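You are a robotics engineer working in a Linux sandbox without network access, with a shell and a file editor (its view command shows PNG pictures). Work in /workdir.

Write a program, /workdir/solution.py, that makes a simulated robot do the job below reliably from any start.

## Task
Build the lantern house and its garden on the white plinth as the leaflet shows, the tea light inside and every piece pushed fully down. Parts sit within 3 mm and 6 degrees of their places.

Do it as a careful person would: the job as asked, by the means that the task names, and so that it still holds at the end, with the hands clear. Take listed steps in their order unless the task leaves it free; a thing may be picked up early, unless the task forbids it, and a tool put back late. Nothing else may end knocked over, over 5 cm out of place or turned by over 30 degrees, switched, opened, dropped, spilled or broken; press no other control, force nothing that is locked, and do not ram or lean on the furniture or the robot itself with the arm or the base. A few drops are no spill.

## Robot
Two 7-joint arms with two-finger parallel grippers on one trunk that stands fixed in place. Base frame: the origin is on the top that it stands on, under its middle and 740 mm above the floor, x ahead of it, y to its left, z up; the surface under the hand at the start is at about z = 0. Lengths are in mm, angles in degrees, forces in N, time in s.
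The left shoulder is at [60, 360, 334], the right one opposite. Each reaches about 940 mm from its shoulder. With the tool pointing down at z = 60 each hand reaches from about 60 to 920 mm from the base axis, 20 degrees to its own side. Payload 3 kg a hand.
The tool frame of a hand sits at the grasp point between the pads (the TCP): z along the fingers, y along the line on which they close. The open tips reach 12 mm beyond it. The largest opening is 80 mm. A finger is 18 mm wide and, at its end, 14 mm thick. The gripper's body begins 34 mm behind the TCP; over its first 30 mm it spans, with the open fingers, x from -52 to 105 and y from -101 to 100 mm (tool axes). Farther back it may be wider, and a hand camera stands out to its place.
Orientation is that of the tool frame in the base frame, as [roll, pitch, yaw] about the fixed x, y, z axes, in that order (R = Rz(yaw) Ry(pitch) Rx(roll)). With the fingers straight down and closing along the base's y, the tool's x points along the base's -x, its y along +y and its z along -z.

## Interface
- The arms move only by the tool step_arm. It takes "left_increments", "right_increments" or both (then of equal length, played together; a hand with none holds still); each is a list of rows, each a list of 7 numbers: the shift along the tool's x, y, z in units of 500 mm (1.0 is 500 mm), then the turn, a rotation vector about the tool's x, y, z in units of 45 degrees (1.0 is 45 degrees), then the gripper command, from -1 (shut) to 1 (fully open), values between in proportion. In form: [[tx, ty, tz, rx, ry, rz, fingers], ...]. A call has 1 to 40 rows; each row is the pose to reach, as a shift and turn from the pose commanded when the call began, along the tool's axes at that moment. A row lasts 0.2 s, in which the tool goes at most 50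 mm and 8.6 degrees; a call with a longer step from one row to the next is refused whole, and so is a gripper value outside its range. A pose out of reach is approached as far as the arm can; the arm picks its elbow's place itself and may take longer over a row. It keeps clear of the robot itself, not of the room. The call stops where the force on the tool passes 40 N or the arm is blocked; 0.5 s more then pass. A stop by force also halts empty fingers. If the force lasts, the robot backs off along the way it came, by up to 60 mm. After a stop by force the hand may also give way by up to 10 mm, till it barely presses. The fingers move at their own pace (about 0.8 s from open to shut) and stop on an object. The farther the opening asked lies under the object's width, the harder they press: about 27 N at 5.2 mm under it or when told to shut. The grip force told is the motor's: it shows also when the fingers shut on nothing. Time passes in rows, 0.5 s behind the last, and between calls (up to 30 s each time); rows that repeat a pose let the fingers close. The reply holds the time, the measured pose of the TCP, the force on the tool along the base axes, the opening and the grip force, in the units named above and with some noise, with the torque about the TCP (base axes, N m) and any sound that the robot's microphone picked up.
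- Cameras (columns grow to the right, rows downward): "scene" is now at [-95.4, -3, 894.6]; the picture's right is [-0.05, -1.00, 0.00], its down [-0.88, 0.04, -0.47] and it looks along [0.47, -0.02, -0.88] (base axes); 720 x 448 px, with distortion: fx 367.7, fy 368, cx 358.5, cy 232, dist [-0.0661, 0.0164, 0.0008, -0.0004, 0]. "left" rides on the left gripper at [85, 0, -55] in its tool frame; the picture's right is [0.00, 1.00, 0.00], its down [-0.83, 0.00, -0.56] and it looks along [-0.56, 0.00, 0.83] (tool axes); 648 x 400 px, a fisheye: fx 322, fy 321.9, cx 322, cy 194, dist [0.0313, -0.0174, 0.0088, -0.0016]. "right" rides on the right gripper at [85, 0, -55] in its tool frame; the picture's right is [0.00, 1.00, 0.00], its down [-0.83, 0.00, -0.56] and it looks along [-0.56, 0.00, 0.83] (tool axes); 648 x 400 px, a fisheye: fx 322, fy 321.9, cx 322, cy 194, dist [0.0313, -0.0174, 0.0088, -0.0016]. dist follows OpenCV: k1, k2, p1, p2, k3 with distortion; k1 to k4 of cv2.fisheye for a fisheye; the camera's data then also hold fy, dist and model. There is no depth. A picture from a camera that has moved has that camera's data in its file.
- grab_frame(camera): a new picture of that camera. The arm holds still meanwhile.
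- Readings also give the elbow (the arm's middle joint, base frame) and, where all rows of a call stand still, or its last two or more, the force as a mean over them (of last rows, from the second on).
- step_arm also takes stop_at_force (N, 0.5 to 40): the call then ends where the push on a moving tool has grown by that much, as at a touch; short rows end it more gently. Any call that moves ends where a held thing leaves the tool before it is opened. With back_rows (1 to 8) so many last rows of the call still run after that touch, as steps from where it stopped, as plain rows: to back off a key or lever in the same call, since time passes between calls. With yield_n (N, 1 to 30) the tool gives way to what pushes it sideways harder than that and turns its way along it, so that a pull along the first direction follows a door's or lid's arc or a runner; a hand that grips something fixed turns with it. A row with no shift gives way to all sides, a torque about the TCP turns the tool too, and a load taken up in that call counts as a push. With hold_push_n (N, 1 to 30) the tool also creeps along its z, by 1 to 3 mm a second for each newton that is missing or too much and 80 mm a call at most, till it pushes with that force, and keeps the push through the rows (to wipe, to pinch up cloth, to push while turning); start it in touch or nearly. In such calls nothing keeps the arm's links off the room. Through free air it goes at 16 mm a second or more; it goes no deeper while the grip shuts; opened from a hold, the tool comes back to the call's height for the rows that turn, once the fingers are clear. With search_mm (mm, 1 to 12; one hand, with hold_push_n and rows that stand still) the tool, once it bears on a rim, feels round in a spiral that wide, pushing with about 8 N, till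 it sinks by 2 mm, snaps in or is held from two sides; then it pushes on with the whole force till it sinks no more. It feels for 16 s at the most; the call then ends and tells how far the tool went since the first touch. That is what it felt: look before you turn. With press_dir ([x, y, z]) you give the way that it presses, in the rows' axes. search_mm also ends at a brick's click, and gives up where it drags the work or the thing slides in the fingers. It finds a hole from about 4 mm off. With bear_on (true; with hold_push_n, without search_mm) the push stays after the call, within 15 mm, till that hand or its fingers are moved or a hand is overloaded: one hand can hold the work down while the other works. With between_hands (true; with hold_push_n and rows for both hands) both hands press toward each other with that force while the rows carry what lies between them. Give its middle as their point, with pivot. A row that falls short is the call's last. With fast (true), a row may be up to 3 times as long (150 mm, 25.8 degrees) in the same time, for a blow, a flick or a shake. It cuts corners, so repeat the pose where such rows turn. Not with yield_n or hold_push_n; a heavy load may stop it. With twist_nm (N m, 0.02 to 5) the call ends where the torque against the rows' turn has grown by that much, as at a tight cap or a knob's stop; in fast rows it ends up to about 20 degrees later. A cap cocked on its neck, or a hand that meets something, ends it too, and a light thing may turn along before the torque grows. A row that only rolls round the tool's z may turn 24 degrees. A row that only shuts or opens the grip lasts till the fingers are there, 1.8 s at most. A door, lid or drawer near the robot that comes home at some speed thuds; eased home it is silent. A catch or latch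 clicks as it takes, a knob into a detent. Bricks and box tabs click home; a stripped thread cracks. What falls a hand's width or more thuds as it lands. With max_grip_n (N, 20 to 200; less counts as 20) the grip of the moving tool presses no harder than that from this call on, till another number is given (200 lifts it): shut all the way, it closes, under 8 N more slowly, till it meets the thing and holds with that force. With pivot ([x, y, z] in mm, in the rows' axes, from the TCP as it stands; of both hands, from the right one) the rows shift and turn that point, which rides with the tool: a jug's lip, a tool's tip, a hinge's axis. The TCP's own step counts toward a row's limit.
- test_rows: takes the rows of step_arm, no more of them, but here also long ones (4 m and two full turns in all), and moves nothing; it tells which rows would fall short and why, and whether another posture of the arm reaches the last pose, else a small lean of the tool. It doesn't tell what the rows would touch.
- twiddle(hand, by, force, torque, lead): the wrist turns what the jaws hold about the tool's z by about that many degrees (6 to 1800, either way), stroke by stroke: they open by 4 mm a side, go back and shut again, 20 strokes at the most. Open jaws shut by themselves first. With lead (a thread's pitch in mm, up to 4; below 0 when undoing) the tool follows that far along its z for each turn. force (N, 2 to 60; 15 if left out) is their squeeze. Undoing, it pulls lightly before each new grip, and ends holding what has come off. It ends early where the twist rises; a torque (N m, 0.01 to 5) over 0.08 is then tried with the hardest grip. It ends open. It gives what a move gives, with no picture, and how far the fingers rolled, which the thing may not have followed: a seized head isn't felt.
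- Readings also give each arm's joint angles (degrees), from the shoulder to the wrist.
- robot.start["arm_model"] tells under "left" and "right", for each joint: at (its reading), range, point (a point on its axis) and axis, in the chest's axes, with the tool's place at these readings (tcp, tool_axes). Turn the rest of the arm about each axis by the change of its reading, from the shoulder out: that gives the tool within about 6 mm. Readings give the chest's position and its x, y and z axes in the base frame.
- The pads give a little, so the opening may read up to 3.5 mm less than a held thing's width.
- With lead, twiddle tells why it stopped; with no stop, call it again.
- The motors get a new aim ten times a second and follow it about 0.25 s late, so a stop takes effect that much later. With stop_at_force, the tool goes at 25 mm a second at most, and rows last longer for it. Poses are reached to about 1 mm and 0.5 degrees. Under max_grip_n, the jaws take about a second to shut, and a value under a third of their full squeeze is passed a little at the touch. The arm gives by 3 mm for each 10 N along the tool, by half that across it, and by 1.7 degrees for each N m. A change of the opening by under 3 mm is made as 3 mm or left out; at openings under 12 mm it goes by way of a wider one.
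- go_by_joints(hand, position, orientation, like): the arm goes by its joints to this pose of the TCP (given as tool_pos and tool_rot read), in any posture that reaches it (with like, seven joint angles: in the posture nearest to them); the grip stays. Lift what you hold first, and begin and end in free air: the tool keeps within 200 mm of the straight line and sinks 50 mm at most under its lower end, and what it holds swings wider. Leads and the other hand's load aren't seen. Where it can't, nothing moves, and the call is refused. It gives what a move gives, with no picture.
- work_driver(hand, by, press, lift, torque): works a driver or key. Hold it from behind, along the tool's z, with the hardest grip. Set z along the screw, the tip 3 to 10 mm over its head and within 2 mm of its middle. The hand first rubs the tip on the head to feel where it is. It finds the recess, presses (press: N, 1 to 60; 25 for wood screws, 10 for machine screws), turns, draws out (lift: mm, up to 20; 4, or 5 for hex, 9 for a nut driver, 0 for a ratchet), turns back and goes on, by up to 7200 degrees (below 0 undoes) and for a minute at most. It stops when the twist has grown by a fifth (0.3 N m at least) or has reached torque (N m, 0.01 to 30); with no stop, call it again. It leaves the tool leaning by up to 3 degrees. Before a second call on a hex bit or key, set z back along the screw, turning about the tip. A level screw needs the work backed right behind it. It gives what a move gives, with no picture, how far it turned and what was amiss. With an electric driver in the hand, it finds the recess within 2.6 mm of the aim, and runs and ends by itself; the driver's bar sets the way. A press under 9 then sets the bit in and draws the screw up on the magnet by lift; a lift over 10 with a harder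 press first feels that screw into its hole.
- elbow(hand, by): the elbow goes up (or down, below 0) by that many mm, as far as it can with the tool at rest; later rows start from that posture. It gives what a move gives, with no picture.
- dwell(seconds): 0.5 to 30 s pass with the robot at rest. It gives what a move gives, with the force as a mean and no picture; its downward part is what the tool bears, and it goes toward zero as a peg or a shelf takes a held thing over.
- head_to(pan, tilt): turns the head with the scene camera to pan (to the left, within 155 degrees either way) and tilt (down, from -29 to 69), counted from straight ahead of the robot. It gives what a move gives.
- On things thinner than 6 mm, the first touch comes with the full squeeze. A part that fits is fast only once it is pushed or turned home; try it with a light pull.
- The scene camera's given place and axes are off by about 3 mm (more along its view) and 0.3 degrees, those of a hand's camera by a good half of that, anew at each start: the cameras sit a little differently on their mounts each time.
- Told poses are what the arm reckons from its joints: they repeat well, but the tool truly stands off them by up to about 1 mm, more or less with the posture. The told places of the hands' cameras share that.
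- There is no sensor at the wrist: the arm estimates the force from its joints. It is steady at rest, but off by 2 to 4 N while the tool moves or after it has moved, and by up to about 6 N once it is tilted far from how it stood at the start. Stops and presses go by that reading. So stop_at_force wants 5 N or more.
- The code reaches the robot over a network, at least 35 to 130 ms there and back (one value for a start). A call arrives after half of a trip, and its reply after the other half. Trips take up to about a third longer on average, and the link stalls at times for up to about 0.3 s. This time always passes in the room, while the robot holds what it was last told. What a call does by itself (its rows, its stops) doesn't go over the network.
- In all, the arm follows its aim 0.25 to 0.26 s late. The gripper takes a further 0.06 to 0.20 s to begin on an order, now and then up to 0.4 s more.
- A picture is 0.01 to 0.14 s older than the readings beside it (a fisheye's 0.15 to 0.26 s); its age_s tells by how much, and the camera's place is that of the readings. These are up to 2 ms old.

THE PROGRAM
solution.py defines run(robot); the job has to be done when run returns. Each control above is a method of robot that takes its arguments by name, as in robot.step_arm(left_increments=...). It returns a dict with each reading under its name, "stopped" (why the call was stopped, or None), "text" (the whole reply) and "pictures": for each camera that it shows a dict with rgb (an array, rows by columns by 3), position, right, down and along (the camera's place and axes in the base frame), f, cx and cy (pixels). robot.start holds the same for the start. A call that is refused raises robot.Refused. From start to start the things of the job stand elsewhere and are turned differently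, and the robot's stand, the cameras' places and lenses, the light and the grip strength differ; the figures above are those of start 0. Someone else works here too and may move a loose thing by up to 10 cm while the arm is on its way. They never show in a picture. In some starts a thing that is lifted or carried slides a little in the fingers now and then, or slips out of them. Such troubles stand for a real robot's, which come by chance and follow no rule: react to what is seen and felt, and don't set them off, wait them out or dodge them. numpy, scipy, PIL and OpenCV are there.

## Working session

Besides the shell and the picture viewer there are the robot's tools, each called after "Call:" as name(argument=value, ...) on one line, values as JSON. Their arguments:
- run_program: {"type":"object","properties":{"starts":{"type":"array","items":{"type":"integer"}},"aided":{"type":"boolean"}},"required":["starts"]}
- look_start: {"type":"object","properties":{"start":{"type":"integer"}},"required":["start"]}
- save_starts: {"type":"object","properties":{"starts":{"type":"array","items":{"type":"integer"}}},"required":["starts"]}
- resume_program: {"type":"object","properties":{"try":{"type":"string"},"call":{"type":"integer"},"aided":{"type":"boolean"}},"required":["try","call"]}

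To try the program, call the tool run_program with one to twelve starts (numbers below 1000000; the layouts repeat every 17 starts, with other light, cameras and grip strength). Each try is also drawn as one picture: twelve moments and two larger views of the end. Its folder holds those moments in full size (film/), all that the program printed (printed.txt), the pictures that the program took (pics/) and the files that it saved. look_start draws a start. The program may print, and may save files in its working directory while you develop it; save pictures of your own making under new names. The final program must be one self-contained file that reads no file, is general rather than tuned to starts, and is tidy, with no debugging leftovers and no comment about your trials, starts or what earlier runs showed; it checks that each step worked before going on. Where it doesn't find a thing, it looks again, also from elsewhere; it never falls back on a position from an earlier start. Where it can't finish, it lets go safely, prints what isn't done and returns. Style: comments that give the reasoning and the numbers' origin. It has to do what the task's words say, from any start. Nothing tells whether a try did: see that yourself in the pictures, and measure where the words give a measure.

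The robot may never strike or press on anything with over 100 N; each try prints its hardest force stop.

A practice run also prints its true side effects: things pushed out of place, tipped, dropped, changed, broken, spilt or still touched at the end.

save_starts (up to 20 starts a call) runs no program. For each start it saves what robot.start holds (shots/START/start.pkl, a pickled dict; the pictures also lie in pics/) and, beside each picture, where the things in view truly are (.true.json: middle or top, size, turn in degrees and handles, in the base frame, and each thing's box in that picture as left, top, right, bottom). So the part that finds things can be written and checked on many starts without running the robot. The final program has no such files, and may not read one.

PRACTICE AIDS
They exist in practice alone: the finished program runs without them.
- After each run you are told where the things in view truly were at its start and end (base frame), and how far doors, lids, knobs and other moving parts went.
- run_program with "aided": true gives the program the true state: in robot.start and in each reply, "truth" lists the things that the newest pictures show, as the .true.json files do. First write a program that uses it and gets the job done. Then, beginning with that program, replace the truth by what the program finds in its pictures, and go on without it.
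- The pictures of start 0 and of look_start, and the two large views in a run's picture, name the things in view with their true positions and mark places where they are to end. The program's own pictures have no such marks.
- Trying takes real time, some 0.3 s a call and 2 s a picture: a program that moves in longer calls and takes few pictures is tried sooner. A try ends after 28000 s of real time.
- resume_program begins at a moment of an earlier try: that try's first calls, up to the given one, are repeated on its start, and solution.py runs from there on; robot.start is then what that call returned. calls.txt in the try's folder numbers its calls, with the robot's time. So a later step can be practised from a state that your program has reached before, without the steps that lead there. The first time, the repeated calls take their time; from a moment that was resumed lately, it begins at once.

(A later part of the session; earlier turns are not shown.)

```bash
cd /workdir/dev; cat d_motion.py
```

```text
# ---------------------------------------------------------------------------
# The arms: kinematics, clearance and motion
# ---------------------------------------------------------------------------

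def hand_boxes(opening):
    """The hand as boxes (low corner, high corner) in the tool frame.

    The outer bounds are the gripper's stated ones; how they split into body,
    side box and camera is measured in a side view of the hand.
    """
    half = opening / 2
    return np.array([
        [[-9.5, half, -8], [9.5, half + 15, 12]], [[-9.5, -half - 15, -8], [9.5, -half, 12]],      # tips
        [[-10.5, half + 2, -34], [10.5, half + 27, -8]], [[-10.5, -half - 27, -34], [10.5, -half - 2, -8]],
        [[-22, -102, -104], [22, 102, -34]],     # body
        [[-52, -22, -86], [-22, 22, -40]],       # box on the body's back
        [[62, -22, -90], [112, 22, -36]],        # camera
        [[22, -12, -106], [90, 12, -62]],        # its bracket
        [[-62, -62, -160], [62, 62, -104]]], float)  # flange and its knob


def box_gap(boxes, points):
    """The least distance from any of the points to any of the boxes; below 0 inside one."""
    if len(points) == 0:
        return np.inf
    beyond = np.maximum(boxes[:, None, 0] - points, points - boxes[:, None, 1])
    return (norm(np.maximum(beyond, 0), axis=-1) + np.minimum(beyond.max(-1), 0)).min()


def box_points(boxes, spacing):
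    """Points on the surfaces of boxes."""
    clouds = []
    for low, high in np.asarray(boxes, float):
        steps = [np.linspace(a, b, int(np.ceil((b - a) / spacing)) + 1) for a, b in zip(low, high)]
        grid = np.stack(np.meshgrid(*steps), -1).reshape(-1, 3)
        clouds.append(grid[((grid == low) | (grid == high)).any(1)])
    return np.vstack(clouds)


# The head's foot, bracket and mast, as the hand cameras see them from the side.
MAST_BOXES = np.array([[[-60, -60, 0], [60, 60, 60]], [[-140, -48, 60], [82, 48, 112]],
                       [[-80, -35, 112], [25, 35, 400]], [[-170, -60, 400], [-10, 60, 950]]])
MAST = box_points(MAST_BOXES, 12)


def box_shape(boxes):
    return Shape([face for low, high in boxes for face in prism(
        oblong(*(low + high)[:2] / 2, *(high - low)[:2]), low[2], high[2], "unknown")], 50)


# The robot's own parts, as they hide things in a picture.
MAST_SHAPE, FINGER_SHAPE = box_shape(MAST_BOXES[:3]), box_shape(hand_boxes(0)[[0, 2]])
BODY_SHAPE, HAND_SHAPE = box_shape(hand_boxes(0)[4:5]), box_shape(hand_boxes(0)[4:])
DISC_SHAPE = Shape(prism(circle(0, 0, 1, 14), -1, 0, "unknown")[:1])


class Chain:
    """Kinematics of one arm, for many postures at once, from robot.start["arm_model"]."""

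    def __init__(self, model, chest):
        self.at = np.array(model["at"])
        self.low, self.high = np.array(model["range"]).T
        self.point = apply(chest, model["point"])
        self.axis = unit(np.array(model["axis"]) @ chest[:3, :3].T)
        self.tool = chest @ frame(model["tcp"], np.array(model["tool_axes"][2]), model["tool_axes"][0])
        self.skew = np.cross(np.eye(3), self.axis[:, None])
        # The links as balls (link, centre, radius). The forearm's slim half runs on the arm's inner side.
        shoulder, _, upper, elbow, wrist, _, flange = self.point
        inner = -self.axis[5] * np.sign(shoulder[1])
        back = self.axis[4] * np.sign(self.axis[4] @ (elbow - wrist))
        balls = [(0, shoulder - [0, 0, drop], radius) for drop, radius in ((310, 100), (240, 78), (170, 68), (100, 72))]
        balls += [(0, shoulder + side * self.axis[1], 68) for side in (-65, 0, 65)]
        balls += [(2, shoulder + share * (upper - shoulder), 68) for share in (0.3, 0.55, 0.8)]
        balls += [(3, elbow + side * self.axis[3], 65) for side in (-50, 50)]
        balls += [(4, wrist + along * back + out * inner, radius) for along, out, radius in (
            (320, 0, 62), (230, 0, 62), (150, 50, 55), (75, 85, 48), (0, 75, 58), (0, 0, 55))]
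        balls += [(5, flange - up * self.tool[:3, 2], 55) for up in (55, 100, 140)]
        self.ball_link, self.ball_centre, self.ball_radius = (np.array(column) for column in zip(*balls))

    def links(self, postures):
        """How each link has moved from the model's posture (n x 7 x 4 x 4)."""
        angle = np.radians(np.atleast_2d(postures) - self.at)[..., None, None]
        turn = np.eye(3) + np.sin(angle) * self.skew + (1 - np.cos(angle)) * (self.skew @ self.skew)
        links = np.zeros(turn.shape[:2] + (4, 4))
        links[..., :3, :3], links[..., 3, 3] = turn, 1
        links[..., :3, 3] = self.point - (turn @ self.point[..., None])[..., 0]
        for joint in range(1, 7):
            links[:, joint] = links[:, joint - 1] @ links[:, joint]
        return links

    def tools(self, postures):
        return self.links(postures)[:, 6] @ self.tool

    def balls(self, postures):
        links = self.links(postures)[:, self.ball_link]
        return (links[..., :3, :3] @ self.ball_centre[..., None])[..., 0] + links[..., :3, 3]

    def solve(self, goal, postures, rounds):
        """Damped least squares from each posture; gives the postures and which of them reach the goal."""
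        for _ in range(rounds):
            links = self.links(postures)
            tools = links[:, 6] @ self.tool
            axes = (links[..., :3, :3] @ self.axis[..., None])[..., 0]
            points = (links[..., :3, :3] @ self.point[..., None])[..., 0] + links[..., :3, 3]
            # 300 mm of shift weigh as much as a radian of turn.
            jacobian = np.concatenate([np.cross(axes, tools[:, None, :3, 3] - points) / 300, axes], -1)
            turn = Rotation.from_matrix(goal[:3, :3] @ np.swapaxes(tools[:, :3, :3], 1, 2)).as_rotvec()
            error = np.c_[(goal[:3, 3] - tools[:, :3, 3]) / 300, turn]
            if np.abs(error).max() < 1e-4:
                break
            for _ in range(2):  # the second pass does without the joints that press on a limit
                square = np.swapaxes(jacobian, 1, 2) @ jacobian + 1e-3 * np.eye(6)
                step = np.degrees(jacobian @ np.linalg.solve(square, error[..., None]))[..., 0]
                jacobian = jacobian * ~(((postures <= self.low + 1) & (step < 0))
                                        | ((postures >= self.high - 1) & (step > 0)))[..., None]
            step /= np.maximum(1, np.abs(step).max(1, keepdims=True) / 25)
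            postures = np.clip(postures + step, self.low + 1, self.high - 1)
        return postures, norm(error, axis=1) < 2e-3

    def strain(self, postures):
        """A cost that grows near joint limits, with a stretched arm and with a twisted one."""
        room = np.minimum(postures - self.low, self.high - postures)
        return (np.exp(-room / 7).sum(1) * 6 + np.exp(-(postures[:, 3] - 30) / 10) * 4
                + np.clip((18 - postures[:, 5]) / 5, 0, 5) + (postures[:, 2] / 90) ** 2 + (postures[:, 4] / 140) ** 2)


class Arm:
    """One arm: its readings, what it holds, and moves that keep clear of what the room holds."""

    def __init__(self, robot, name, room):
        self.robot, self.name, self.room = robot, name, room
        axes = np.array(robot.start["chest axes"])
        self.chain = Chain(robot.start["arm_model"][name], frame(robot.start["chest position"], axes[2], axes[0]))
        self.side = np.sign(self.chain.point[0, 1])
        self.other = None
        self.load = None       # the thing in the fingers
        self.hold = None       # its pose in the tool frame
        self.grip_width = 0.0  # its width between the pads
        self.claims = []       # postures that it is about to take
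        self.read(robot.start)
        self.opening = min(self.width, 80.0)  # as commanded
        camera = robot.start["pictures"][name]
        self.mount = inverse(self.tool) @ frame(camera["position"], np.array(camera["along"]), camera["right"])
        # Parked, the arm hides next to nothing of the table from the scene camera.
        self.parked = self.chain.solve(pose(380, 470 * self.side, 400, yaw=15 * self.side) @ DOWN,
                                       np.array([[0.0, -10, 0, 125, 0, 60, 0]]), 40)[0][0]

    def read(self, reply):
        self.reply = reply
        self.tool = pose(*reply[self.name + "_tool_pos"], *reply[self.name + "_tool_rot"])
        self.posture = np.array(reply[self.name + "_joint angles"])
        self.force = np.array(reply[self.name + "_contact_force"])
        self.width = reply[self.name + "_width"]
        if self.load is not None:
            self.load.pose = self.tool @ self.hold

    @contextlib.contextmanager
    def supposing(self, **changes):
        """Plans made within take the arm to be in another state."""
        if "posture" in changes:
            changes["tool"] = self.chain.tools(changes["posture"])[0]
        before = {name: getattr(self, name) for name in changes}
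        vars(self).update(changes)
        try:
            yield
        finally:
            vars(self).update(before)

    def call(self, control, **arguments):
        reply = control(**arguments)
        self.read(reply)
        self.other.read(reply)
        return reply["stopped"]

    def shapes(self, eye, own_camera):
        """The arm as placed shapes for a drawing; each ball of the links is a disc that faces the eye."""
        shapes = [(BODY_SHAPE if own_camera else HAND_SHAPE, self.tool)]
        shapes += [(FINGER_SHAPE, self.tool @ pose(yaw=yaw) @ pose(y=self.width / 2)) for yaw in (0, 180)]
        for centre, radius in zip(self.chain.balls(self.posture)[0], 1.15 * self.chain.ball_radius):
            shapes.append((DISC_SHAPE, frame(centre, eye - centre, [1, 2, 3]) @ np.diag([radius] * 3 + [1])))
        return shapes

    # Straight moves

    def follow(self, goals, **options):
        """One row per pose; gives the reason if the call was stopped."""
        rows = [[*(between(self.tool, goal) / [500, 500, 500, 45, 45, 45]).tolist(), float(self.opening / 40 - 1)]
                for goal in goals]
        return self.call(self.robot.step_arm, **{self.name + "_increments": rows}, **options)

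    def line(self, goal, pace=25.0, **options):
        """A straight move of at most pace mm and 6 degrees a row."""
        distance, angle = apart(self.tool, goal)
        count = int(min(39, max(distance / pace, angle / 6))) + 1
        step = between(self.tool, goal)
        return self.follow([self.tool @ twist(step * (i + 1) / count) for i in range(count)], **options)

    def move(self, goal, pace=25.0):
        """A straight move through free air, checked."""
        self.check(goal, self.line(goal, pace))

    def check(self, goal, stopped):
        distance, angle = apart(self.tool, goal)
        if stopped or distance > 6 or angle > 3:
            raise Trouble(f"the {self.name} arm did not arrive ({stopped or 'out of reach'})")

    def fingers(self, opening, **options):
        self.opening = float(np.clip(opening, 0, 80))
        self.follow([self.tool], **options)

    def grips(self):
        """Whether the opening fits the held part: the pads give by up to 3.5 mm, and shut they read 0."""
        return max(0.8, self.grip_width - 4.5) < self.width < self.grip_width + 4

    def check_grip(self):
        if not self.grips():
            raise Trouble(f"the {self.load.name} has slipped out of the fingers")

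    def forget_load(self):
        part, self.load = self.load, None
        part.held = False
        return part

    # Planned moves

    def obstacles(self):
        """Points on the room's things and the other hand, and the other arm's balls with their radii."""
        other = self.other
        postures = np.array([other.posture] + other.claims)
        points = np.vstack([self.room.points(), *apply(other.chain.tools(postures), other.outline())])
        return cKDTree(points), np.vstack(other.chain.balls(postures)), np.tile(other.chain.ball_radius, len(postures))

    def hand_gap(self, tools, obstacles):
        """The free distance round the hand and its load in each pose."""
        tree, balls, radii = obstacles
        hand = apply(tools, self.outline())
        return np.min([tree.query(hand, distance_upper_bound=60)[0], self.room.inside(hand),
                       (distances(hand, balls) - radii).min(2)], (0, 2))

    def link_gap(self, postures, obstacles):
        """The free distance round the links behind the hand in each posture."""
        tree, theirs, radii = obstacles
        moving = self.chain.ball_link >= 2
        balls = self.chain.balls(postures)[:, moving]
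        near = np.min([tree.query(balls, distance_upper_bound=130)[0], self.room.inside(balls),
                       (distances(balls, theirs) - radii).min(2)], 0)
        return (near - self.chain.ball_radius[moving]).min(1)

    def clearance(self, postures, obstacles):
        """The free distance round all of the arm in each posture, from itself too."""
        chain = self.chain
        tools, balls = chain.tools(postures), chain.balls(postures)
        hand = apply(tools, self.outline())
        gaps = [self.hand_gap(tools, obstacles), self.link_gap(postures, obstacles)]
        trunk = chain.ball_link <= 2
        gaps.append((distances(hand, balls[:, trunk]) - chain.ball_radius[trunk]).min((1, 2)) - 25)
        gaps.append((distances(balls[:, -4:], balls[:, trunk]) - chain.ball_radius[trunk]).min((1, 2)) - 70)
        foot = chain.ball_link == 0
        forearm = (distances(balls[:, -7:-4], balls[:, foot]) - chain.ball_radius[-7:-4, None] - chain.ball_radius[foot])
        gaps.append(4 * (forearm.min((1, 2)) - 4))
        return np.min(gaps, 0)

    def outline(self):
        """Points on the hand and its load, in the tool frame."""
        points = box_points(hand_boxes(self.width), 30)
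        return points if self.load is None else np.vstack([points, apply(self.hold, self.load.shape.sparse)])

    def way_in(self, goals):
        """These poses, led in from straight above, from where the hand and its load have 28 mm of room."""
        above = np.array([raised(goals[0], height) for height in range(0, 181, 20)])
        gaps = self.hand_gap(above, self.obstacles())
        top = np.argmax(gaps >= min(28, gaps.max() - 3))
        return list(above[top:0:-3]) + goals

    def best_posture(self, goals, margin=6.0):
        """(cost, posture at the first pose) for running straight through these poses; the cost may be endless."""
        chain, obstacles = self.chain, self.obstacles()
        reach = goals[-1][:3, 3] - chain.point[0]
        seeds = [np.degrees(np.arctan2(reach[1], reach[0])) * chain.axis[0, 2], 10, 0, 125, 0, 50, -45]
        seeds = seeds + RANDOM.normal(size=(48, 7)) * [45, 30, 45, 20, 55, 25, 90]
        seeds[0] = self.posture
        # The last pose is the tightest, so the postures are found there and followed back.
        postures, reached = chain.solve(goals[-1], np.clip(seeds, chain.low, chain.high), 30)
        postures, costs = postures[reached], np.zeros(reached.sum())
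        for goal in goals[::-1]:
            if len(postures):
                before = postures
                postures, free = chain.solve(goal, postures, 8)
                costs = np.maximum(costs, chain.strain(postures) + np.abs(postures - before).max(1) / 60)
                free &= self.link_gap(postures, obstacles) > 15
                if goal is goals[0]:
                    free &= self.clearance(postures, obstacles) > margin
                postures, costs = postures[free], costs[free]
        if len(postures) == 0:
            return np.inf, None
        costs += np.abs(postures - self.posture).max(1) / 150
        return costs.min(), postures[costs.argmin()]

    def route(self, goal):
        """Postures that lead to the goal posture along free, straight lines in joint space."""
        start, obstacles = self.posture, self.obstacles()
        ends = np.array([start, goal])
        end_gap, end_place = self.clearance(ends, obstacles), self.chain.tools(ends)[:, :3, 3]

        def free(postures):
            # 35 mm of room on the way; near an end no more than that end itself has.
            away = distances(self.chain.tools(postures)[:, :3, 3], end_place)
            needed = (np.minimum(0.75 * end_gap, 1.2 * end_gap) - 1 + away / 8).min(1)
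            return self.clearance(postures, obstacles) > np.minimum(35, needed)

        def open_way(a, b):
            way = np.linspace(a, b, int(np.abs(a - b).max() / 2.5) + 3)
            return free(way[2::6]).all() and free(way).all()

        if open_way(start, goal):
            return [goal]
        from_start, to_goal = [], []
        for spread in (12, 25, 45):
            vias = start + RANDOM.random((120, 1)) * (goal - start) + RANDOM.normal(size=(120, 7)) * spread
            vias = np.clip(vias, self.chain.low + 5, self.chain.high - 5)
            vias = vias[free(vias)]
            for via in vias[np.argsort(norm(vias - start, axis=1) + norm(vias - goal, axis=1))][:25]:
                first, second = open_way(start, via), open_way(via, goal)
                if first and second:
                    return [via, goal]
                from_start += [via] * int(first)
                to_goal += [via] * int(second)
            pairs = sorted(itertools.product(from_start, to_goal), key=lambda pair: norm(pair[0] - pair[1]))
            for first, second in pairs[:40]:
                if open_way(first, second):
                    return [first, second, goal]
        raise Trouble(f"the {self.name} arm finds no free way")

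    def swing(self, posture):
        """Goes by the joints, in pieces whose bow stays well inside what go_by_joints allows."""
        start = self.posture
        way = self.chain.tools(np.linspace(start, posture, 9))
        places, goal = way[:, :3, 3], way[-1]
        bow = norm(places - np.linspace(places[0], places[-1], 9), axis=1).max()
        if bow < 130 and places[:, 2].min() > places[[0, -1], 2].min() - 30:
            angles = Rotation.from_matrix(goal[:3, :3]).as_euler("xyz", degrees=True)
            try:
                stopped = self.call(self.robot.go_by_joints, hand=self.name, position=goal[:3, 3].tolist(),
                                    orientation=angles.tolist(), like=posture.tolist())
                return self.check(goal, stopped)
            except self.robot.Refused:
                print('REFUSED', self.name, start, posture, self.other.posture)  # DEV
                if np.abs(posture - start).max() < 20:  # over so short a piece, rows keep the posture too
                    return self.check(goal, self.follow(way[1:]))
        self.swing((start + posture) / 2)
        return self.swing(posture)

    def travel(self, posture):
        if np.abs(posture - self.posture).max() > 0.5:
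            for via in self.route(posture):
                self.swing(via)

    def rise(self):
        """Goes straight up out of whatever surrounds the hand."""
        way = self.way_in([self.tool])
        if len(way) > 1:
            self.line(way[0], 15)

    def park(self):
        if apart(self.tool, self.chain.tools(self.parked)[0])[0] > 20:
            self.rise()
            self.travel(self.parked)


def distances(first, second):
    """All distances between two sets of points (... x n x m)."""
    squares = (first ** 2).sum(-1)[..., None] + (second ** 2).sum(-1)[..., None, :]
    return np.sqrt(np.maximum(squares - 2 * first @ np.swapaxes(second, -1, -2), 0))
```

```bash
cd /workdir/dev; head -c 28000 e_job.py
```

```text
# ---------------------------------------------------------------------------
# Planning: which arm takes a part, with which grip, and how it sets it in
# ---------------------------------------------------------------------------

STANDOFF = 55  # the hand camera has all of a part in sight from this far before the grip
HOVER = 30     # a part is measured this far above where it could first touch
LET_GO = 10    # how much wider than a part the fingers open to leave it


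@dataclass
class Way:
    """A straight run of one hand through some poses, and the posture that it begins in."""
    cost: float = np.inf
    posture: np.ndarray = None
    goals: list = None
    arm: Arm = None
    hold: np.ndarray = None  # the part's pose in the tool frame at the last pose
    width: float = 0.0
    opening: float = 0.0


def cheapest(ways):
    return min(ways, key=lambda way: way.cost, default=Way())


def tightness(points, opening, tools):
    """A cost for how near the hand comes to the points or the table in these poses."""
    boxes = hand_boxes(opening)
    boxes[:2, 1, 2] -= 3  # the ends of the tips may go right down to what a flat part lies on
    gap = min(min(box_gap(boxes, apply(inverse(tool), points)), apply(tool, box_points(boxes, 300))[:, 2].min())
              for tool in tools)
    return np.inf if gap < 1.5 else max(0, 7 - gap) / 2


def way_to_take(arm, part, grip):
    ways = []
    points = arm.room.fine_points(part, part.centre, 260)
    for twin in part.kind.twins():
        tool = part.pose @ twin @ grip.tool
        if lean(tool @ DOWN) > 55:
            continue
        passed = [tool @ pose(z=-back) for back in (0, 15, 30, STANDOFF)] + [raised(tool, 20), raised(tool, 45)]
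        # 10 mm a side forgive any error of measurement; 4 mm still do where there is no room.
        tight, opening = min((tightness(points, grip.width + play, passed) + cost, grip.width + play)
                             for play, cost in ((20, 0), (8, 1)))
        if tight < np.inf:
            with arm.supposing(width=opening):
                goals = arm.way_in([tool @ pose(z=-STANDOFF), tool])
                cost, posture = arm.best_posture(goals)
            ways.append(Way(cost + tight + grip.cost + lean(tool @ DOWN) / 30, posture, goals, arm,
                            inverse(twin @ grip.tool), grip.width, opening))
    return cheapest(ways)


def way_to_seat(arm, part, hold, width, seat):
    ways, seat = [], arm.room.plinth.pose @ seat
    points = arm.room.fine_points(part, seat[:3, 3], 260)
    for twin in part.kind.twins():
        tool = seat @ twin @ inverse(hold)
        tight = tightness(points, width + LET_GO, [raised(tool, height) for height in (0, 20, 45)])
        if tight < np.inf:
            with arm.supposing(load=part, hold=hold, width=width):
                goals = arm.way_in([raised(tool, part.kind.entry + HOVER), tool])
                cost, posture = arm.best_posture(goals)
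            ways.append(Way(cost + tight, posture, goals, arm, hold @ inverse(twin), width))
    return cheapest(ways)


def ways_to_pass(giver, part, hold, width, seat):
    """The giver's way to a meeting in free air, and the taker's way to a grip that fits the seat."""
    taker, best = giver.other, (Way(), Way())
    giver_hand = box_points(np.vstack([hand_boxes(width), hand_boxes(width + LET_GO)[:4]]), 6)
    choices = []
    for grip, twin in itertools.product([grip for grip in part.kind.grips if grip.fits], part.kind.twins()):
        taken = hold @ twin @ grip.tool  # the taker's tool in the giver's frame
        passed = [taken @ pose(z=-back) for back in (0, 25, STANDOFF)] + [raised(taken, 25), raised(taken, STANDOFF)]
        gap = min(box_gap(hand_boxes(grip.width + 20), apply(inverse(tool), giver_hand)) for tool in passed)
        if gap > 3:
            choices.append((grip.cost + max(0, 12 - gap) / 3, grip, twin, taken))
    for cost, grip, twin, taken in sorted(choices, key=lambda choice: choice[0])[:6]:
        with giver.supposing(posture=giver.parked, load=None):
            cost += way_to_seat(taker, part, inverse(twin @ grip.tool), grip.width, seat).cost
        # Both hands slant down alike toward the meeting, each from its own side.
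        across = unit(taken[:3, 2] - [0, 0, 1])
        meeting = frame([0, 0, 0], across, -taken[:3, 2] - [-0.01, 0, 1])
        for yaw, roll in itertools.product((0, 35, -35), (0, 40, -40)):
            if cost + 2 < best[1].cost:
                place = pose(min(380, giver.room.leaflet.pose[0, 3] - 130), 0, 300, yaw=yaw)
                tool = place @ frame([0, 0, 0], np.array([0, giver.side, 0]), [0, 0, 1]) @ pose(yaw=roll) @ inverse(meeting)
                best = min(best, meet(giver, part, hold, width, tool, twin @ grip.tool, grip.width, cost),
                           key=lambda ways: ways[1].cost)
    return best


def meet(giver, part, hold, width, tool, grip, grip_width, cost):
    taker, goal = giver.other, tool @ hold @ grip
    with giver.supposing(load=part, hold=hold, width=width), taker.supposing(posture=taker.parked, width=grip_width + 20):
        given = Way(*giver.best_posture([tool, tool @ pose(z=-STANDOFF)], 30), [tool], giver)
        if given.cost == np.inf:
            return given, given
        with giver.supposing(posture=given.posture):
            goals = [goal @ pose(z=-STANDOFF - 50), goal @ pose(z=-STANDOFF), goal]
            taking, posture = taker.best_posture(goals, 15)
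    return given, Way(cost + given.cost + taking, posture, goals, taker, inverse(grip), grip_width, grip_width + 20)


def plan_pick(arms, part, seat):
    """The best way to take a part: so that it can be seated, or else so that it can be passed on."""
    best = Way()
    for direct in (True, False):
        for grip, arm in itertools.product(sorted(part.kind.grips, key=lambda grip: grip.cost), arms):
            if grip.cost + 1.5 < best.cost and (grip.fits or not direct):
                with arm.other.supposing(posture=arm.other.parked):
                    way = way_to_take(arm, part, grip)
                    if direct and way.cost < best.cost:
                        way.cost += way_to_seat(arm, part, way.hold, way.width, seat).cost
                if not direct:  # passing a part on is worth it only if all else is very tight
                    way.cost += 12
                    if way.cost + 4 < best.cost:
                        way.cost += ways_to_pass(arm, part, way.hold, way.width, seat)[1].cost
                    else:
                        continue
                best = cheapest([best, way])
    return best


# ---------------------------------------------------------------------------
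# Looking
# ---------------------------------------------------------------------------

# The pads fix a part's place across them and its turn against them; it can slide and swing between them.
IN_HAND = (4, 0.6, 4, 0.7, 6, 0.7)


class Eyes:
    def __init__(self, robot, room, arms):
        self.robot, self.room, self.arms = robot, room, arms
        self.cameras = {name: Camera(name, picture) for name, picture in robot.start["pictures"].items()}

    def look(self, *names):
        """Views of these cameras. The wait lets the arms settle and outlasts a picture's age."""
        self.arms[0].call(self.robot.dwell, seconds=0.5)
        views = []
        for name in names:
            picture = self.robot.grab_frame(camera=name)["pictures"][name]
            robot = [shape for arm in self.arms for shape in arm.shapes(picture["position"], arm.name == name)]
            views.append(View(self.cameras[name], picture, robot + [(MAST_SHAPE, np.eye(4))]))
        return views

    def aim(self, arm, points, ranges, slopes, dislike, thing=None):
        """Brings a hand camera to where it has the points in sight; dislike rates the direction toward it."""
        middle, other = points.mean(0), arm.other
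        points = points[::len(points) // 14 + 1]
        screens = cKDTree(np.vstack([self.room.fine_points(thing, middle, 450),
                                     apply(other.tool, box_points(hand_boxes(other.width), 6))]))
        choices = []
        for distance, slope, bearing in itertools.product(ranges, slopes, range(0, 360, 20)):
            toward = pose(pitch=-slope, yaw=bearing)[:3, 0]
            eye = middle + distance * toward
            sight = points[:, None] + unit(eye - points)[:, None] * np.arange(9, distance - 60, 6)[:, None]
            hidden = np.isfinite(screens.query(sight, distance_upper_bound=4.5)[0]).any(1).mean()
            cost = (dislike(toward) + 6 * hidden + distance / 100 + abs(slope - slopes[0]) / 20
                    + norm(eye[:2] - arm.chain.point[0, :2]) / 500)
            # With the picture upside down the hand is upright, and above the line of sight.
            choices.append((cost, frame(eye, -toward, np.cross(toward, [0, 0, 1])) @ inverse(arm.mount)))
        choices.sort(key=lambda choice: choice[0])
        gaps, best = arm.hand_gap(np.array([tool for _, tool in choices]), arm.obstacles()), Way()
        for (cost, tool), gap in zip(choices, gaps):
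            if gap > 30 and cost + 0.6 < best.cost:
                strain, posture = arm.best_posture([tool], 28)
                best = cheapest([best, Way(cost + strain / 2, posture)])
        if best.cost < np.inf:
            arm.travel(best.posture)
        return best.cost < np.inf

    def views_round(self, arm, thing, count, ranges, slopes, dislike=lambda toward: 0):
        """Views of a thing from up to so many sides."""
        views = []
        for _ in range(count):
            taken = [unit((view.eye - thing.centre)[:2]) for view in views]
            if self.aim(arm, apply(thing.pose, thing.shape.sparse), ranges, slopes,
                        lambda toward: dislike(toward) + sum(4 * max(0, unit(toward[:2]) @ old) for old in taken), thing):
                views += self.look(arm.name)
        return views

    def survey(self):
        """Clears the scene camera's view, finds everything and calibrates the cameras."""
        for arm in self.arms:
            arm.move(raised(arm.tool, max(0, 370 - arm.tool[2, 3])))
        for arm in self.arms:
            arm.travel(arm.parked)
        self.arms[0].call(self.robot.head_to, pan=0, tilt=63)
        scene = self.look("scene")
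        self.room.find_table(*scene)
        for base in self.room.bases:
            self.room.update(base, scene)
        self.sweep(self.room.bases, scene)
        self.room.floor = 120.0  # the loose parts are not known yet, but none is taller
        self.calibrate(scene)
        self.refresh()
        self.room.floor = 0.0

    def calibrate(self, views):
        """The plinth, seen from all round, tells how each camera sits on its mount."""
        plinth = self.room.plinth
        for arm in self.arms:
            views = views + self.views_round(arm, plinth, 3, (270, 310), (56, 66))
            arm.park()
        doubts = {camera: camera.doubt for camera in self.cameras.values()}
        doubts.update({view: np.array([0.5, 0.5, 0.5, 0.05, 0.05, 0.05]) for view in views})
        self.room.locate(plinth, views[1:], anywhere=False)
        for _ in range(2):
            adjust(self.room.backdrops(views, [plinth]), {plinth: (plinth.pose, ON_TABLE)}, doubts)
        if not judge(plinth, self.room.backdrops(views, [plinth])).good:
            for camera in self.cameras.values():
                camera.correction = np.eye(4)
            raise Trouble("the views of the plinth do not agree")
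        for camera in self.cameras.values():
            camera.doubt = np.array([1, 1, 1, 0.1, 0.1, 0.1]) * (0.8 if camera.fisheye else 2)
        for base in self.room.bases[1:]:
            self.room.locate(base, views[:1], anywhere=False)

    def refresh(self):
        """Checks from above that all is where it was, and seeks what is not."""
        for arm in self.arms:
            arm.park()
        scene = self.look("scene")
        things = self.room.bases + [part for part in self.room.parts if part.base is None and not part.held]
        for thing in things:
            self.room.update(thing, scene)
        self.sweep(things, scene)

    def sweep(self, things, views):
        """Looks over the table with the hand cameras, spot by spot, while any of these things is lost."""
        for x, y in ((200, 330), (420, -300), (420, 300), (200, -330), (380, 30), (160, -30), (560, -430), (560, 430)):
            lost = [thing for thing in things if thing.pose is None]
            if not lost:
                return
            arm, near = self.arms[y < 0], list(views)
            for side in (1, -1):
                if self.aim(arm, np.array([[x, y, 30.0]]), (330, 420), (66, 78), lambda toward: 8 * side * toward[1]):
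                    near += self.look(arm.name)
            arm.park()
            for thing in lost:
                self.room.update(thing, near)
        for base in self.room.bases:
            if base.pose is None:
                raise Trouble(f"the {base.name} is not to be seen")

    def examine(self, part):
        """Measures a part from close by: in its holder from before its face, else from two sides."""
        room, normal = self.room, part.pose[:3, 1]
        for arm in sorted(self.arms, key=lambda arm: -arm.side * part.centre[1]):
            arm.other.park()
            if part.base is None:
                views = self.views_round(arm, part, 2, (200, 250, 300), (44, 56, 68))
            else:
                views = self.views_round(arm, part, 1, (200, 250, 300), (50, 62), lambda toward: -3 * abs(toward @ normal))
            if views:
                if part.base is not None:
                    room.locate(part.base, views, anywhere=False)
                if room.locate(part, views, anywhere=part.base is None):
                    return views
                break
        if part.base is None or self.stayed(part.base):
            part.base = part.pose = None
        raise Trouble(f"the {part.name} is not where it was")

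    def stayed(self, base):
        before = base.pose
        self.refresh()
        return apart(before, base.pose)[0] < 3

    def measure_hold(self, arm, views, trusted, also=()):
        """Finds how the part lies in the fingers now, since it may have slid. Other things are fitted along."""
        part, results = arm.load, []
        backdrops = self.room.backdrops(views, [part, *also])
        patches, behind = Patches([(part.shape, np.eye(4))], 450), [backdrop.with_things(also) for backdrop in backdrops]
        for spread in (0, 1, 2.5):
            part.pose = arm.tool @ arm.hold
            if spread:
                part.pose = climb(patches, behind, part.pose, arm.tool, np.multiply(spread, (3, 0, 3, 0, 6, 0)))
            loose = {part: (arm.tool, IN_HAND), **{thing: (thing.pose, ON_TABLE) for thing in also}}
            results.append((fit(backdrops, loose, trusted)[part], part.pose))
            if results[-1][0].edges > 0.8:
                break
        verdict, part.pose = max(results, key=lambda result: result[0].merit)
        self.verdict = verdict  # DEV
        if not verdict.good:
            raise Trouble(f"the {part.name} is not to be made out in the fingers")
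        arm.hold = inverse(arm.tool) @ part.pose


# ---------------------------------------------------------------------------
# The job
# ---------------------------------------------------------------------------

class Job:
    def __init__(self, robot):
        self.robot, self.room = robot, Room()
        left, right = self.arms = [Arm(robot, name, self.room) for name in ("left", "right")]
        left.other, right.other = right, left
        self.eyes = Eyes(robot, self.room, self.arms)

    def open_steps(self):
        seated = self.room.riders(self.room.plinth)
        return [(kind, seat) for kind, seat in STEPS if not any(part.place is seat for part in seated)]

    def persist(self, action, tries):
        for remaining in reversed(range(tries)):
            try:
                return action()
            except (Trouble, self.robot.Refused) as trouble:
                if not remaining:
                    raise
                print(f"Trying again, as {trouble}.")

    def build(self):
        self.persist(self.eyes.survey, 3)
        while self.open_steps():
            self.persist(lambda: self.step(*self.open_steps()[0]), 8)
        for arm in self.arms:
            arm.park()

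    def step(self, kind, seat):
        """Brings a part of this kind into its seat, from whatever state the last try has left."""
        for arm in self.arms:
            if arm.load is not None and not arm.grips():
                arm.forget_load().pose = None
        self.eyes.refresh()
        arm = next((arm for arm in self.arms if arm.load is not None), None) or self.pick(kind, seat)
        way = way_to_seat(arm, arm.load, arm.hold, arm.width, seat)
        if way.cost > 15 or lean(arm.hold @ DOWN) > 42:
            arm = self.pass_on(arm, seat)
            way = way_to_seat(arm, arm.load, arm.hold, arm.width, seat)
        self.put_in(way, seat)

    def pick(self, kind, seat):
        parts = [part for part in self.room.known() if part.kind is kind and part.base is not self.room.plinth]
        # One that has left its holder comes first, as it may lie in the way.
        for part in sorted(parts, key=lambda part: part.base is not None):
            views = self.eyes.examine(part)
            way = plan_pick(self.arms, part, seat)
            if way.cost < np.inf:
                break
        else:
            raise Trouble(f"no {kind.name} can be reached")
        arm, planned = way.arm, part.pose
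        arm.other.park()
        self.approach(way)
        # Someone may have moved it while the arm was on its way.
        last = self.eyes.look(arm.name)
        self.room.locate(part, views + last, anywhere=False)
        verdict = judge(part, self.room.backdrops(last, [part]))
        self.last = verdict  # DEV
        if verdict.edges < 0.35 or kind.apart(planned, part.pose)[0] > 5:
            raise Trouble(f"the {part.name} has moved")
        self.take(way, part)
        arm.line(raised(arm.tool, 20), 5)
        arm.rise()
        arm.check_grip()
        return arm

    def approach(self, way):
        """Goes to a way's last pose but one."""
        if way.cost == np.inf:
            raise Trouble("there is no free way for the hand")
        if way.opening:
            way.arm.fingers(way.opening)
        way.arm.travel(way.posture)
        way.arm.move(way.goals[-2], 15)

    def take(self, way, part):
        arm, goal = way.arm, part.pose @ inverse(way.hold)
        start = arm.tool
        arm.move(goal @ pose(z=-35), 15)
        arm.line(goal, 5, stop_at_force=8)
        miss = between(goal, arm.tool)
        if norm(miss[:3]) > 3:
            arm.line(start, 10)
            raise Trouble(f"the fingers met something on their way to the {part.name}")
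        arm.fingers(0)
        part.base, arm.grip_width = None, way.width
        if not arm.grips():
            arm.fingers(way.opening)
            arm.line(start, 10)
            raise Trouble(f"the fingers missed the {part.name}")
        # Closing centres the part and squares it to the pads.
        arm.load, arm.hold, part.held = part, twist(-miss * [1, 0, 1, 0, 1, 0]) @ way.hold, True

    def pass_on(self, giver, seat):
        """Hands the part to the other arm, which takes it so that it fits its seat."""
        part, taker = giver.load, giver.other
        given, taken = ways_to_pass(giver, part, giver.hold, giver.width, seat)
        if taken.cost == np.inf:
            self.set_down(giver)
            raise Trouble(f"the {part.name} lay badly in the fingers")
        giver.travel(given.posture)
        giver.check_grip()
        self.approach(taken)
        views = self.eyes.look(taker.name, giver.name)
        try:
            giver.check_grip()
            self.eyes.measure_hold(giver, views, views[0])
            self.take(taken, part)
        except Trouble:
            taker.line(taken.goals[0], 15)
            raise
        giver.load = None
        giver.fingers(giver.width + LET_GO)
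        giver.move(giver.tool @ pose(z=-STANDOFF), 10)
        taker.line(taker.tool @ pose(z=-STANDOFF), 15)
        giver.travel(giver.parked)
        taker.check_grip()
        return taker

    def put_in(self, way, seat):
        self.approach(way)
        arm, plinth = way.arm, self.room.plinth
        part, arm.hold = arm.load, way.hold
        arm.check_grip()
        # The hand's own camera sees a plate only edge on, so the other hand's watches it from the side.
        with arm.supposing(claims=list(arm.chain.solve(way.goals[-1], arm.posture[None], 12)[0])):
            watched = self.eyes.aim(arm.other, apply(part.pose, part.shape.sparse), (250, 290, 340, 400), (28, 20, 38),
                                    lambda toward: -3 * min(abs(toward @ arm.tool[:3, 1]), 0.7), part)
        cameras = [arm.name] + [arm.other.name] * watched
        for _ in range(3):
            views = self.eyes.look(*cameras)
            arm.check_grip()
            if not self.room.locate(plinth, views, anywhere=False):
                raise Trouble("the plinth has moved")
            self.eyes.measure_hold(arm, views, views[0], [plinth])
            self.room.carry_riders(plinth)
            goal = plinth.pose @ seat @ inverse(arm.hold)
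            if apart(goal, way.goals[-1])[0] > 12 or apart(goal, way.goals[-1])[1] > 5:
                raise Trouble(f"the {part.name} has slid in the fingers")
            if self.insert(arm, goal, part.kind.entry):
                break
            arm.line(raised(arm.tool, way.goals[-2][2, 3] - arm.tool[2, 3]), 8)
        else:
            raise Trouble(f"the {part.name} does not go in")
        arm.forget_load()
        arm.fingers(arm.width + LET_GO)
        arm.line(raised(arm.tool, STANDOFF), 8)
        self.confirm(part, seat, self.eyes.look(*cameras))
        arm.other.park()

    def insert(self, arm, goal, entry):
        """Lowers the part and pushes it home; tells whether it went all the way down."""
        down = (-goal[2, :3]).tolist()

        def height():
            return arm.tool[2, 3] - goal[2, 3]

        arm.move(raised(goal, entry + 15), 10)
        arm.move(raised(goal, entry + 3), 4)
        arm.line(goal, 4, stop_at_force=6)
        # The plinth slides from about 5 N on, so the part is pushed lightly till it is in.
        arm.follow([arm.tool] * 6, hold_push_n=5, press_dir=down)
        if height() > 2.5:
            arm.follow([arm.tool] * 3, hold_push_n=10, search_mm=3, press_dir=down)
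        if height() > 2.5:
            return False
        arm.follow([arm.tool] * 8, hold_push_n=15, press_dir=down)
        home = height() < 1.5
        arm.line(raised(arm.tool, 0.5), 1)
        return home

    def confirm(self, part, seat, views):
        """Checks the freed part against its seat, with two thirds of the 3 mm and 6 degrees allowed."""
        plinth = self.room.plinth
        self.room.locate(plinth, views, anywhere=False)
        part.pose = plinth.pose @ seat
        verdict = fit(self.room.backdrops(views, [part, plinth]),
                      {part: (pose(*part.centre), AT_REST), plinth: (plinth.pose, ON_TABLE)}, views[0])[part]
        self.room.carry_riders(plinth)
        distance, angle = part.kind.apart(part.pose, plinth.pose @ seat)
        self.last = verdict, between(plinth.pose @ seat, part.pose)  # DEV
        if not verdict.good or distance > 2 or angle > 4:
            raise Trouble(f"the {part.name} does not sit in its place")
        part.base, part.place = plinth, seat
        self.room.carry_riders(plinth)

    def set_down(self, arm):
        """Lays the part on the nearest free spot of the table and lets go of it."""
        spots = GROUND[::10, ::10].reshape(-1, 3)
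        spots = spots[np.all([self.room.on_table(spots + [x, y, 0]) for x, y in oblong(0, 0, 240, 240)], 0)]
        room = np.minimum(cKDTree(self.room.points()).query(spots)[0], 80)
        low = (apply(arm.tool, arm.outline()) - arm.tool[:3, 3])[:, 2].min()
        for place in spots[np.argsort(norm(spots - arm.tool[:3, 3], axis=1) - 20 * room)][:30]:
            goal = pose(*place - arm.tool[:3, 3] - [0, 0, low]) @ arm.tool
            cost, posture = arm.best_posture(arm.way_in([raised(goal, HOVER), goal]))
            if cost < np.inf:
                arm.travel(posture)
                arm.line(raised(goal, -5), 5, stop_at_force=6)
                arm.forget_load().pose = None
                arm.fingers(arm.width + 30)
                return arm.line(raised(arm.tool, STANDOFF), 8)
        raise Trouble("there is no room to lay the part down")

    def stand_back(self):
        """Lets go of whatever is held and takes the hands clear."""
        for arm in sorted(self.arms, key=lambda arm: arm.load is not None):
            with contextlib.suppress(Trouble, self.robot.Refused):
                if arm.load is not None and arm.grips():
                    arm.rise()
                    self.set_down(arm)
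                arm.park()


def run(robot):
    job = Job(robot)
    try:
        job.build()
        print("The lantern house and its garden are built.")
    except (Trouble, robot.Refused) as trouble:
        job.stand_back()
        print(f"Stopped, as {trouble}. Not done: {', '.join(kind.name for kind, _ in job.open_steps())}.")
```

```bash
cd /workdir/dev; tail -c +28001 e_job.py; cat vis.py sub.py
```

```text
import numpy as np, cv2, pickle, json, glob
def load(f):
    if f.endswith('.pkl'):
        r = pickle.load(open(f,'rb')); return list(r['pictures'].values())[0]
    c = json.load(open(f[:-4]+'.json')); c = {k:(np.array(v) if isinstance(v,list) else v) for k,v in c.items()}
    c['rgb'] = cv2.imread(f)[...,::-1].copy(); return c
def project(c, P):
    P = np.asarray(P, float); d = P - c['position']
    x, y, z = d @ c['right'], d @ c['down'], d @ c['along']
    k = c['dist']
    if c['model'] == 'fisheye':
        r = np.hypot(x, y) + 1e-9; t = np.arctan2(r, z); t2 = t*t
        s = t*(1+t2*(k[0]+t2*(k[1]+t2*(k[2]+t2*k[3]))))/r
        u, v = x*s, y*s
    else:
        a, b = x/z, y/z; r2 = a*a+b*b; s = 1+r2*(k[0]+r2*(k[1]+r2*k[4]))
        u = a*s+2*k[2]*a*b+k[3]*(r2+2*a*a); v = b*s+k[2]*(r2+2*b*b)+2*k[3]*a*b
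    return np.stack([c['f']*u+c['cx'], c['fy']*v+c['cy']], -1)
def rect(c, o, ex, ey, xr, yr, res, grid=0, gain=1.0):
    xs = np.arange(xr[0], xr[1], 1/res); ys = np.arange(yr[1], yr[0], -1/res)
    P = np.array(o,float) + xs[None,:,None]*np.array(ex,float) + ys[:,None,None]*np.array(ey,float)
    uv = project(c, P).astype(np.float32)
    im = cv2.remap(c['rgb'], uv[...,0], uv[...,1], cv2.INTER_CUBIC)[...,::-1].copy()
    if gain != 1: im = (255*(im/255.)**(1/gain)).astype(np.uint8)
    if grid:
        ov = im.copy()
        for x in range(int(np.ceil(xr[0]/grid))*grid, int(xr[1]), grid):
            u = int(round((x-xr[0])*res)); cv2.line(ov,(u,0),(u,im.shape[0]),(255,255,0),1)
        for y in range(int(np.ceil(yr[0]/grid))*grid, int(yr[1]), grid):
            v = int(round((yr[1]-y)*res)); cv2.line(ov,(0,v),(im.shape[1],v),(255,255,0),1)
        im = cv2.addWeighted(im,0.75,ov,0.25,0)
        for x in range(int(np.ceil(xr[0]/grid))*grid, int(xr[1]), grid):
            cv2.putText(im,str(x),(int((x-xr[0])*res)+1,12),0,0.38,(0,255,255),1)
        for y in range(int(np.ceil(yr[0]/grid))*grid, int(yr[1]), grid):
            cv2.putText(im,str(y),(0,int((yr[1]-y)*res)-1),0,0.38,(0,255,255),1)
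    return im
def tile(ims, n):
    h = max(i.shape[0] for i in ims); w = max(i.shape[1] for i in ims)
    ims = [cv2.copyMakeBorder(i,0,h-i.shape[0],0,w-i.shape[1],0) for i in ims]
    while len(ims)%n: ims.append(ims[0]*0)
    return np.vstack([np.hstack(ims[i:i+n]) for i in range(0,len(ims),n)])
from scipy.spatial.transform import Rotation as Rot
def held(f, hand, z, off, xr, yr, res, gain=1.6):
    r=pickle.load(open(f,'rb'))['last']; p=np.array(r[hand+'_tool_pos']); s = 1 if hand=='left' else -1
    return rect(load(f),p+[0,-s*off,-z],[s,0,0],[0,0,1],xr,yr,res,10,gain)
def sub(f,*pairs):
    s=open('/workdir/dev/'+f).read()
    for a,b in pairs:
        assert a in s,(f,a); s=s.replace(a,b)
    open('/workdir/dev/'+f,'w').write(s)
def cut(f,start,end,new):
    s=open('/workdir/dev/'+f).read(); a=s.index(start); b=s.index(end,a) if end else len(s)
    open('/workdir/dev/'+f,'w').write(s[:a]+new+s[b:])
```

Call:
run_program(starts=[8,0], aided=true)

```text
start 8: the program ran to its end; ended at 219 s after 87 calls; force stops 0; side effects: lh light is still touched; picture: runs/016_start8/film.png
truly, at the start (base frame, mm): house plinth middle [352.0, 33.0, 11.0], turned -86.0 degrees; battery tea light middle [274.0, 258.0, 27.0], turned 88.0 degrees; door gable middle [440.0, 295.0, 62.0], turned -90.0 degrees; window gable middle [505.0, 295.0, 62.0], turned -90.0 degrees; side wall middle [310.0, 295.0, 36.0], turned -90.0 degrees; dark fir half middle [375.0, 425.0, 47.0], turned -90.0 degrees; pale fir half middle [440.0, -335.0, 48.0], turned -90.0 degrees; picket fence middle [310.0, -335.0, 28.0], turned -90.0 degrees; side wall middle [375.0, 295.0, 36.0], turned -90.0 degrees; dark fir half middle [440.0, 425.0, 47.0], turned -90.0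 degrees; pale fir half middle [500.0, -335.0, 48.0], turned -90.0 degrees; picket fence middle [370.0, -335.0, 28.0], turned -90.0 degrees; house roof middle [440.0, -210.0, 41.0], turned -90.0 degrees; brick chimney middle [347.0, -217.0, 30.0], turned 100.0 degrees; wooden snowman middle [346.0, -161.0, 42.0], turned 158.0 degrees; house leaflet middle [630.0, 45.0, 133.0], turned -90.0 degrees
truly, at the end (base frame, mm): house plinth middle [352.0, 33.0, 11.0], turned -86.0 degrees; battery tea light middle [373.0, 35.0, 73.0], turned 90.0 degrees; door gable middle [440.0, 295.0, 62.0], turned -90.0 degrees; window gable middle [505.0, 295.0, 62.0], turned -90.0 degrees; side wall middle [310.0, 295.0, 36.0], turned -90.0 degrees; dark fir half middle [375.0, 425.0, 47.0], turned -90.0 degrees; pale fir half middle [440.0, -335.0, 48.0], turned -90.0 degrees; picket fence middle [310.0, -335.0, 28.0], turned -90.0 degrees; side wall middle [375.0, 295.0, 36.0], turned -90.0 degrees; dark fir half middle [440.0, 425.0, 47.0], turned -90.0 degrees; pale fir half middle [500.0, -335.0, 48.0], turned -90.0 degrees; picket fence middle [370.0, -335.0, 28.0], turned -90.0 degrees; house roof middle [440.0, -210.0, 41.0], turned -90.0 degrees; brick chimney middle [347.0, -217.0, 30.0], turned 100.0 degrees; wooden snowman middle [346.0, -161.0, 42.0], turned 158.0 degrees; parts board middle [380.0, 350.0, 10.0], turned -90.0 degrees
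Trying again, as the tea light has moved.
Trying again, as the tea light has moved.

start 0: the program ran to its end; ended at 440 s after 178 calls; force stops 0; side effects: none; picture: runs/016_start0/film.png
truly, at the start (base frame, mm): house plinth middle [409.0, 40.0, 11.0], turned -89.0 degrees; battery tea light middle [175.0, 249.0, 19.0], turned 171.0 degrees; door gable middle [440.0, 295.0, 62.0], turned -90.0 degrees; window gable middle [505.0, 295.0, 62.0], turned -90.0 degrees; side wall middle [310.0, 295.0, 36.0], turned -90.0 degrees; dark fir half middle [375.0, 425.0, 47.0], turned -90.0 degrees; pale fir half middle [440.0, -335.0, 48.0], turned -90.0 degrees; picket fence middle [310.0, -335.0, 28.0], turned -90.0 degrees; side wall middle [375.0, 295.0, 36.0], turned -90.0 degrees; dark fir half middle [440.0, 425.0, 47.0], turned -90.0 degrees; pale fir half middle [500.0, -335.0, 48.0], turned -90.0 degrees; picket fence middle [370.0, -335.0, 28.0], turned -90.0 degrees; house roof middle [429.0, -200.0, 41.0], turned 50.0 degrees; brick chimney middle [314.0, -252.0, 30.0], turned -168.0 degrees; wooden snowman middle [317.0, -137.0, 42.0], turned 46.0 degrees; house leaflet middle [630.0, 45.0, 133.0], turned -90.0 degrees
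truly, at the end (base frame, mm): house plinth middle [409.0, 40.0, 11.0], turned -89.0 degrees; battery tea light middle [175.0, 249.0, 19.0], turned 171.0 degrees; door gable middle [440.0, 295.0, 62.0], turned -90.0 degrees; window gable middle [505.0, 295.0, 62.0], turned -90.0 degrees; side wall middle [310.0, 295.0, 36.0], turned -90.0 degrees; dark fir half middle [375.0, 425.0, 47.0], turned -90.0 degrees; pale fir half middle [440.0, -335.0, 48.0], turned -90.0 degrees; picket fence middle [310.0, -335.0, 28.0], turned -90.0 degrees; side wall middle [375.0, 295.0, 36.0], turned -90.0 degrees; dark fir half middle [440.0, 425.0, 47.0], turned -90.0 degrees; pale fir half middle [500.0, -335.0, 48.0], turned -90.0 degrees; picket fence middle [370.0, -335.0, 28.0], turned -90.0 degrees; house roof middle [429.0, -200.0, 41.0], turned 50.0 degrees; brick chimney middle [314.0, -252.0, 30.0], turned -168.0 degrees; wooden snowman middle [317.0, -137.0, 42.0], turned 46.0 degrees; parts board middle [380.0, 350.0, 10.0], turned -90.0 degrees
Trying again, as the tea light has moved.
Trying again, as the tea light has moved.
Trying again, as the right arm did not arrive (out of reach).
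Trying again, as the tea light has moved.
Trying again, as the tea light has moved.
Trying again, as the tea light has moved.
Trying again, as the tea light has moved.
Stopped, as the tea light has moved. Not done: tea light, door gable, window gable, side wall, side wall, roof, chimney, dark fir half, dark fir half, pale fir half, pale fir half, picket fence, picket fence, snowman.
```

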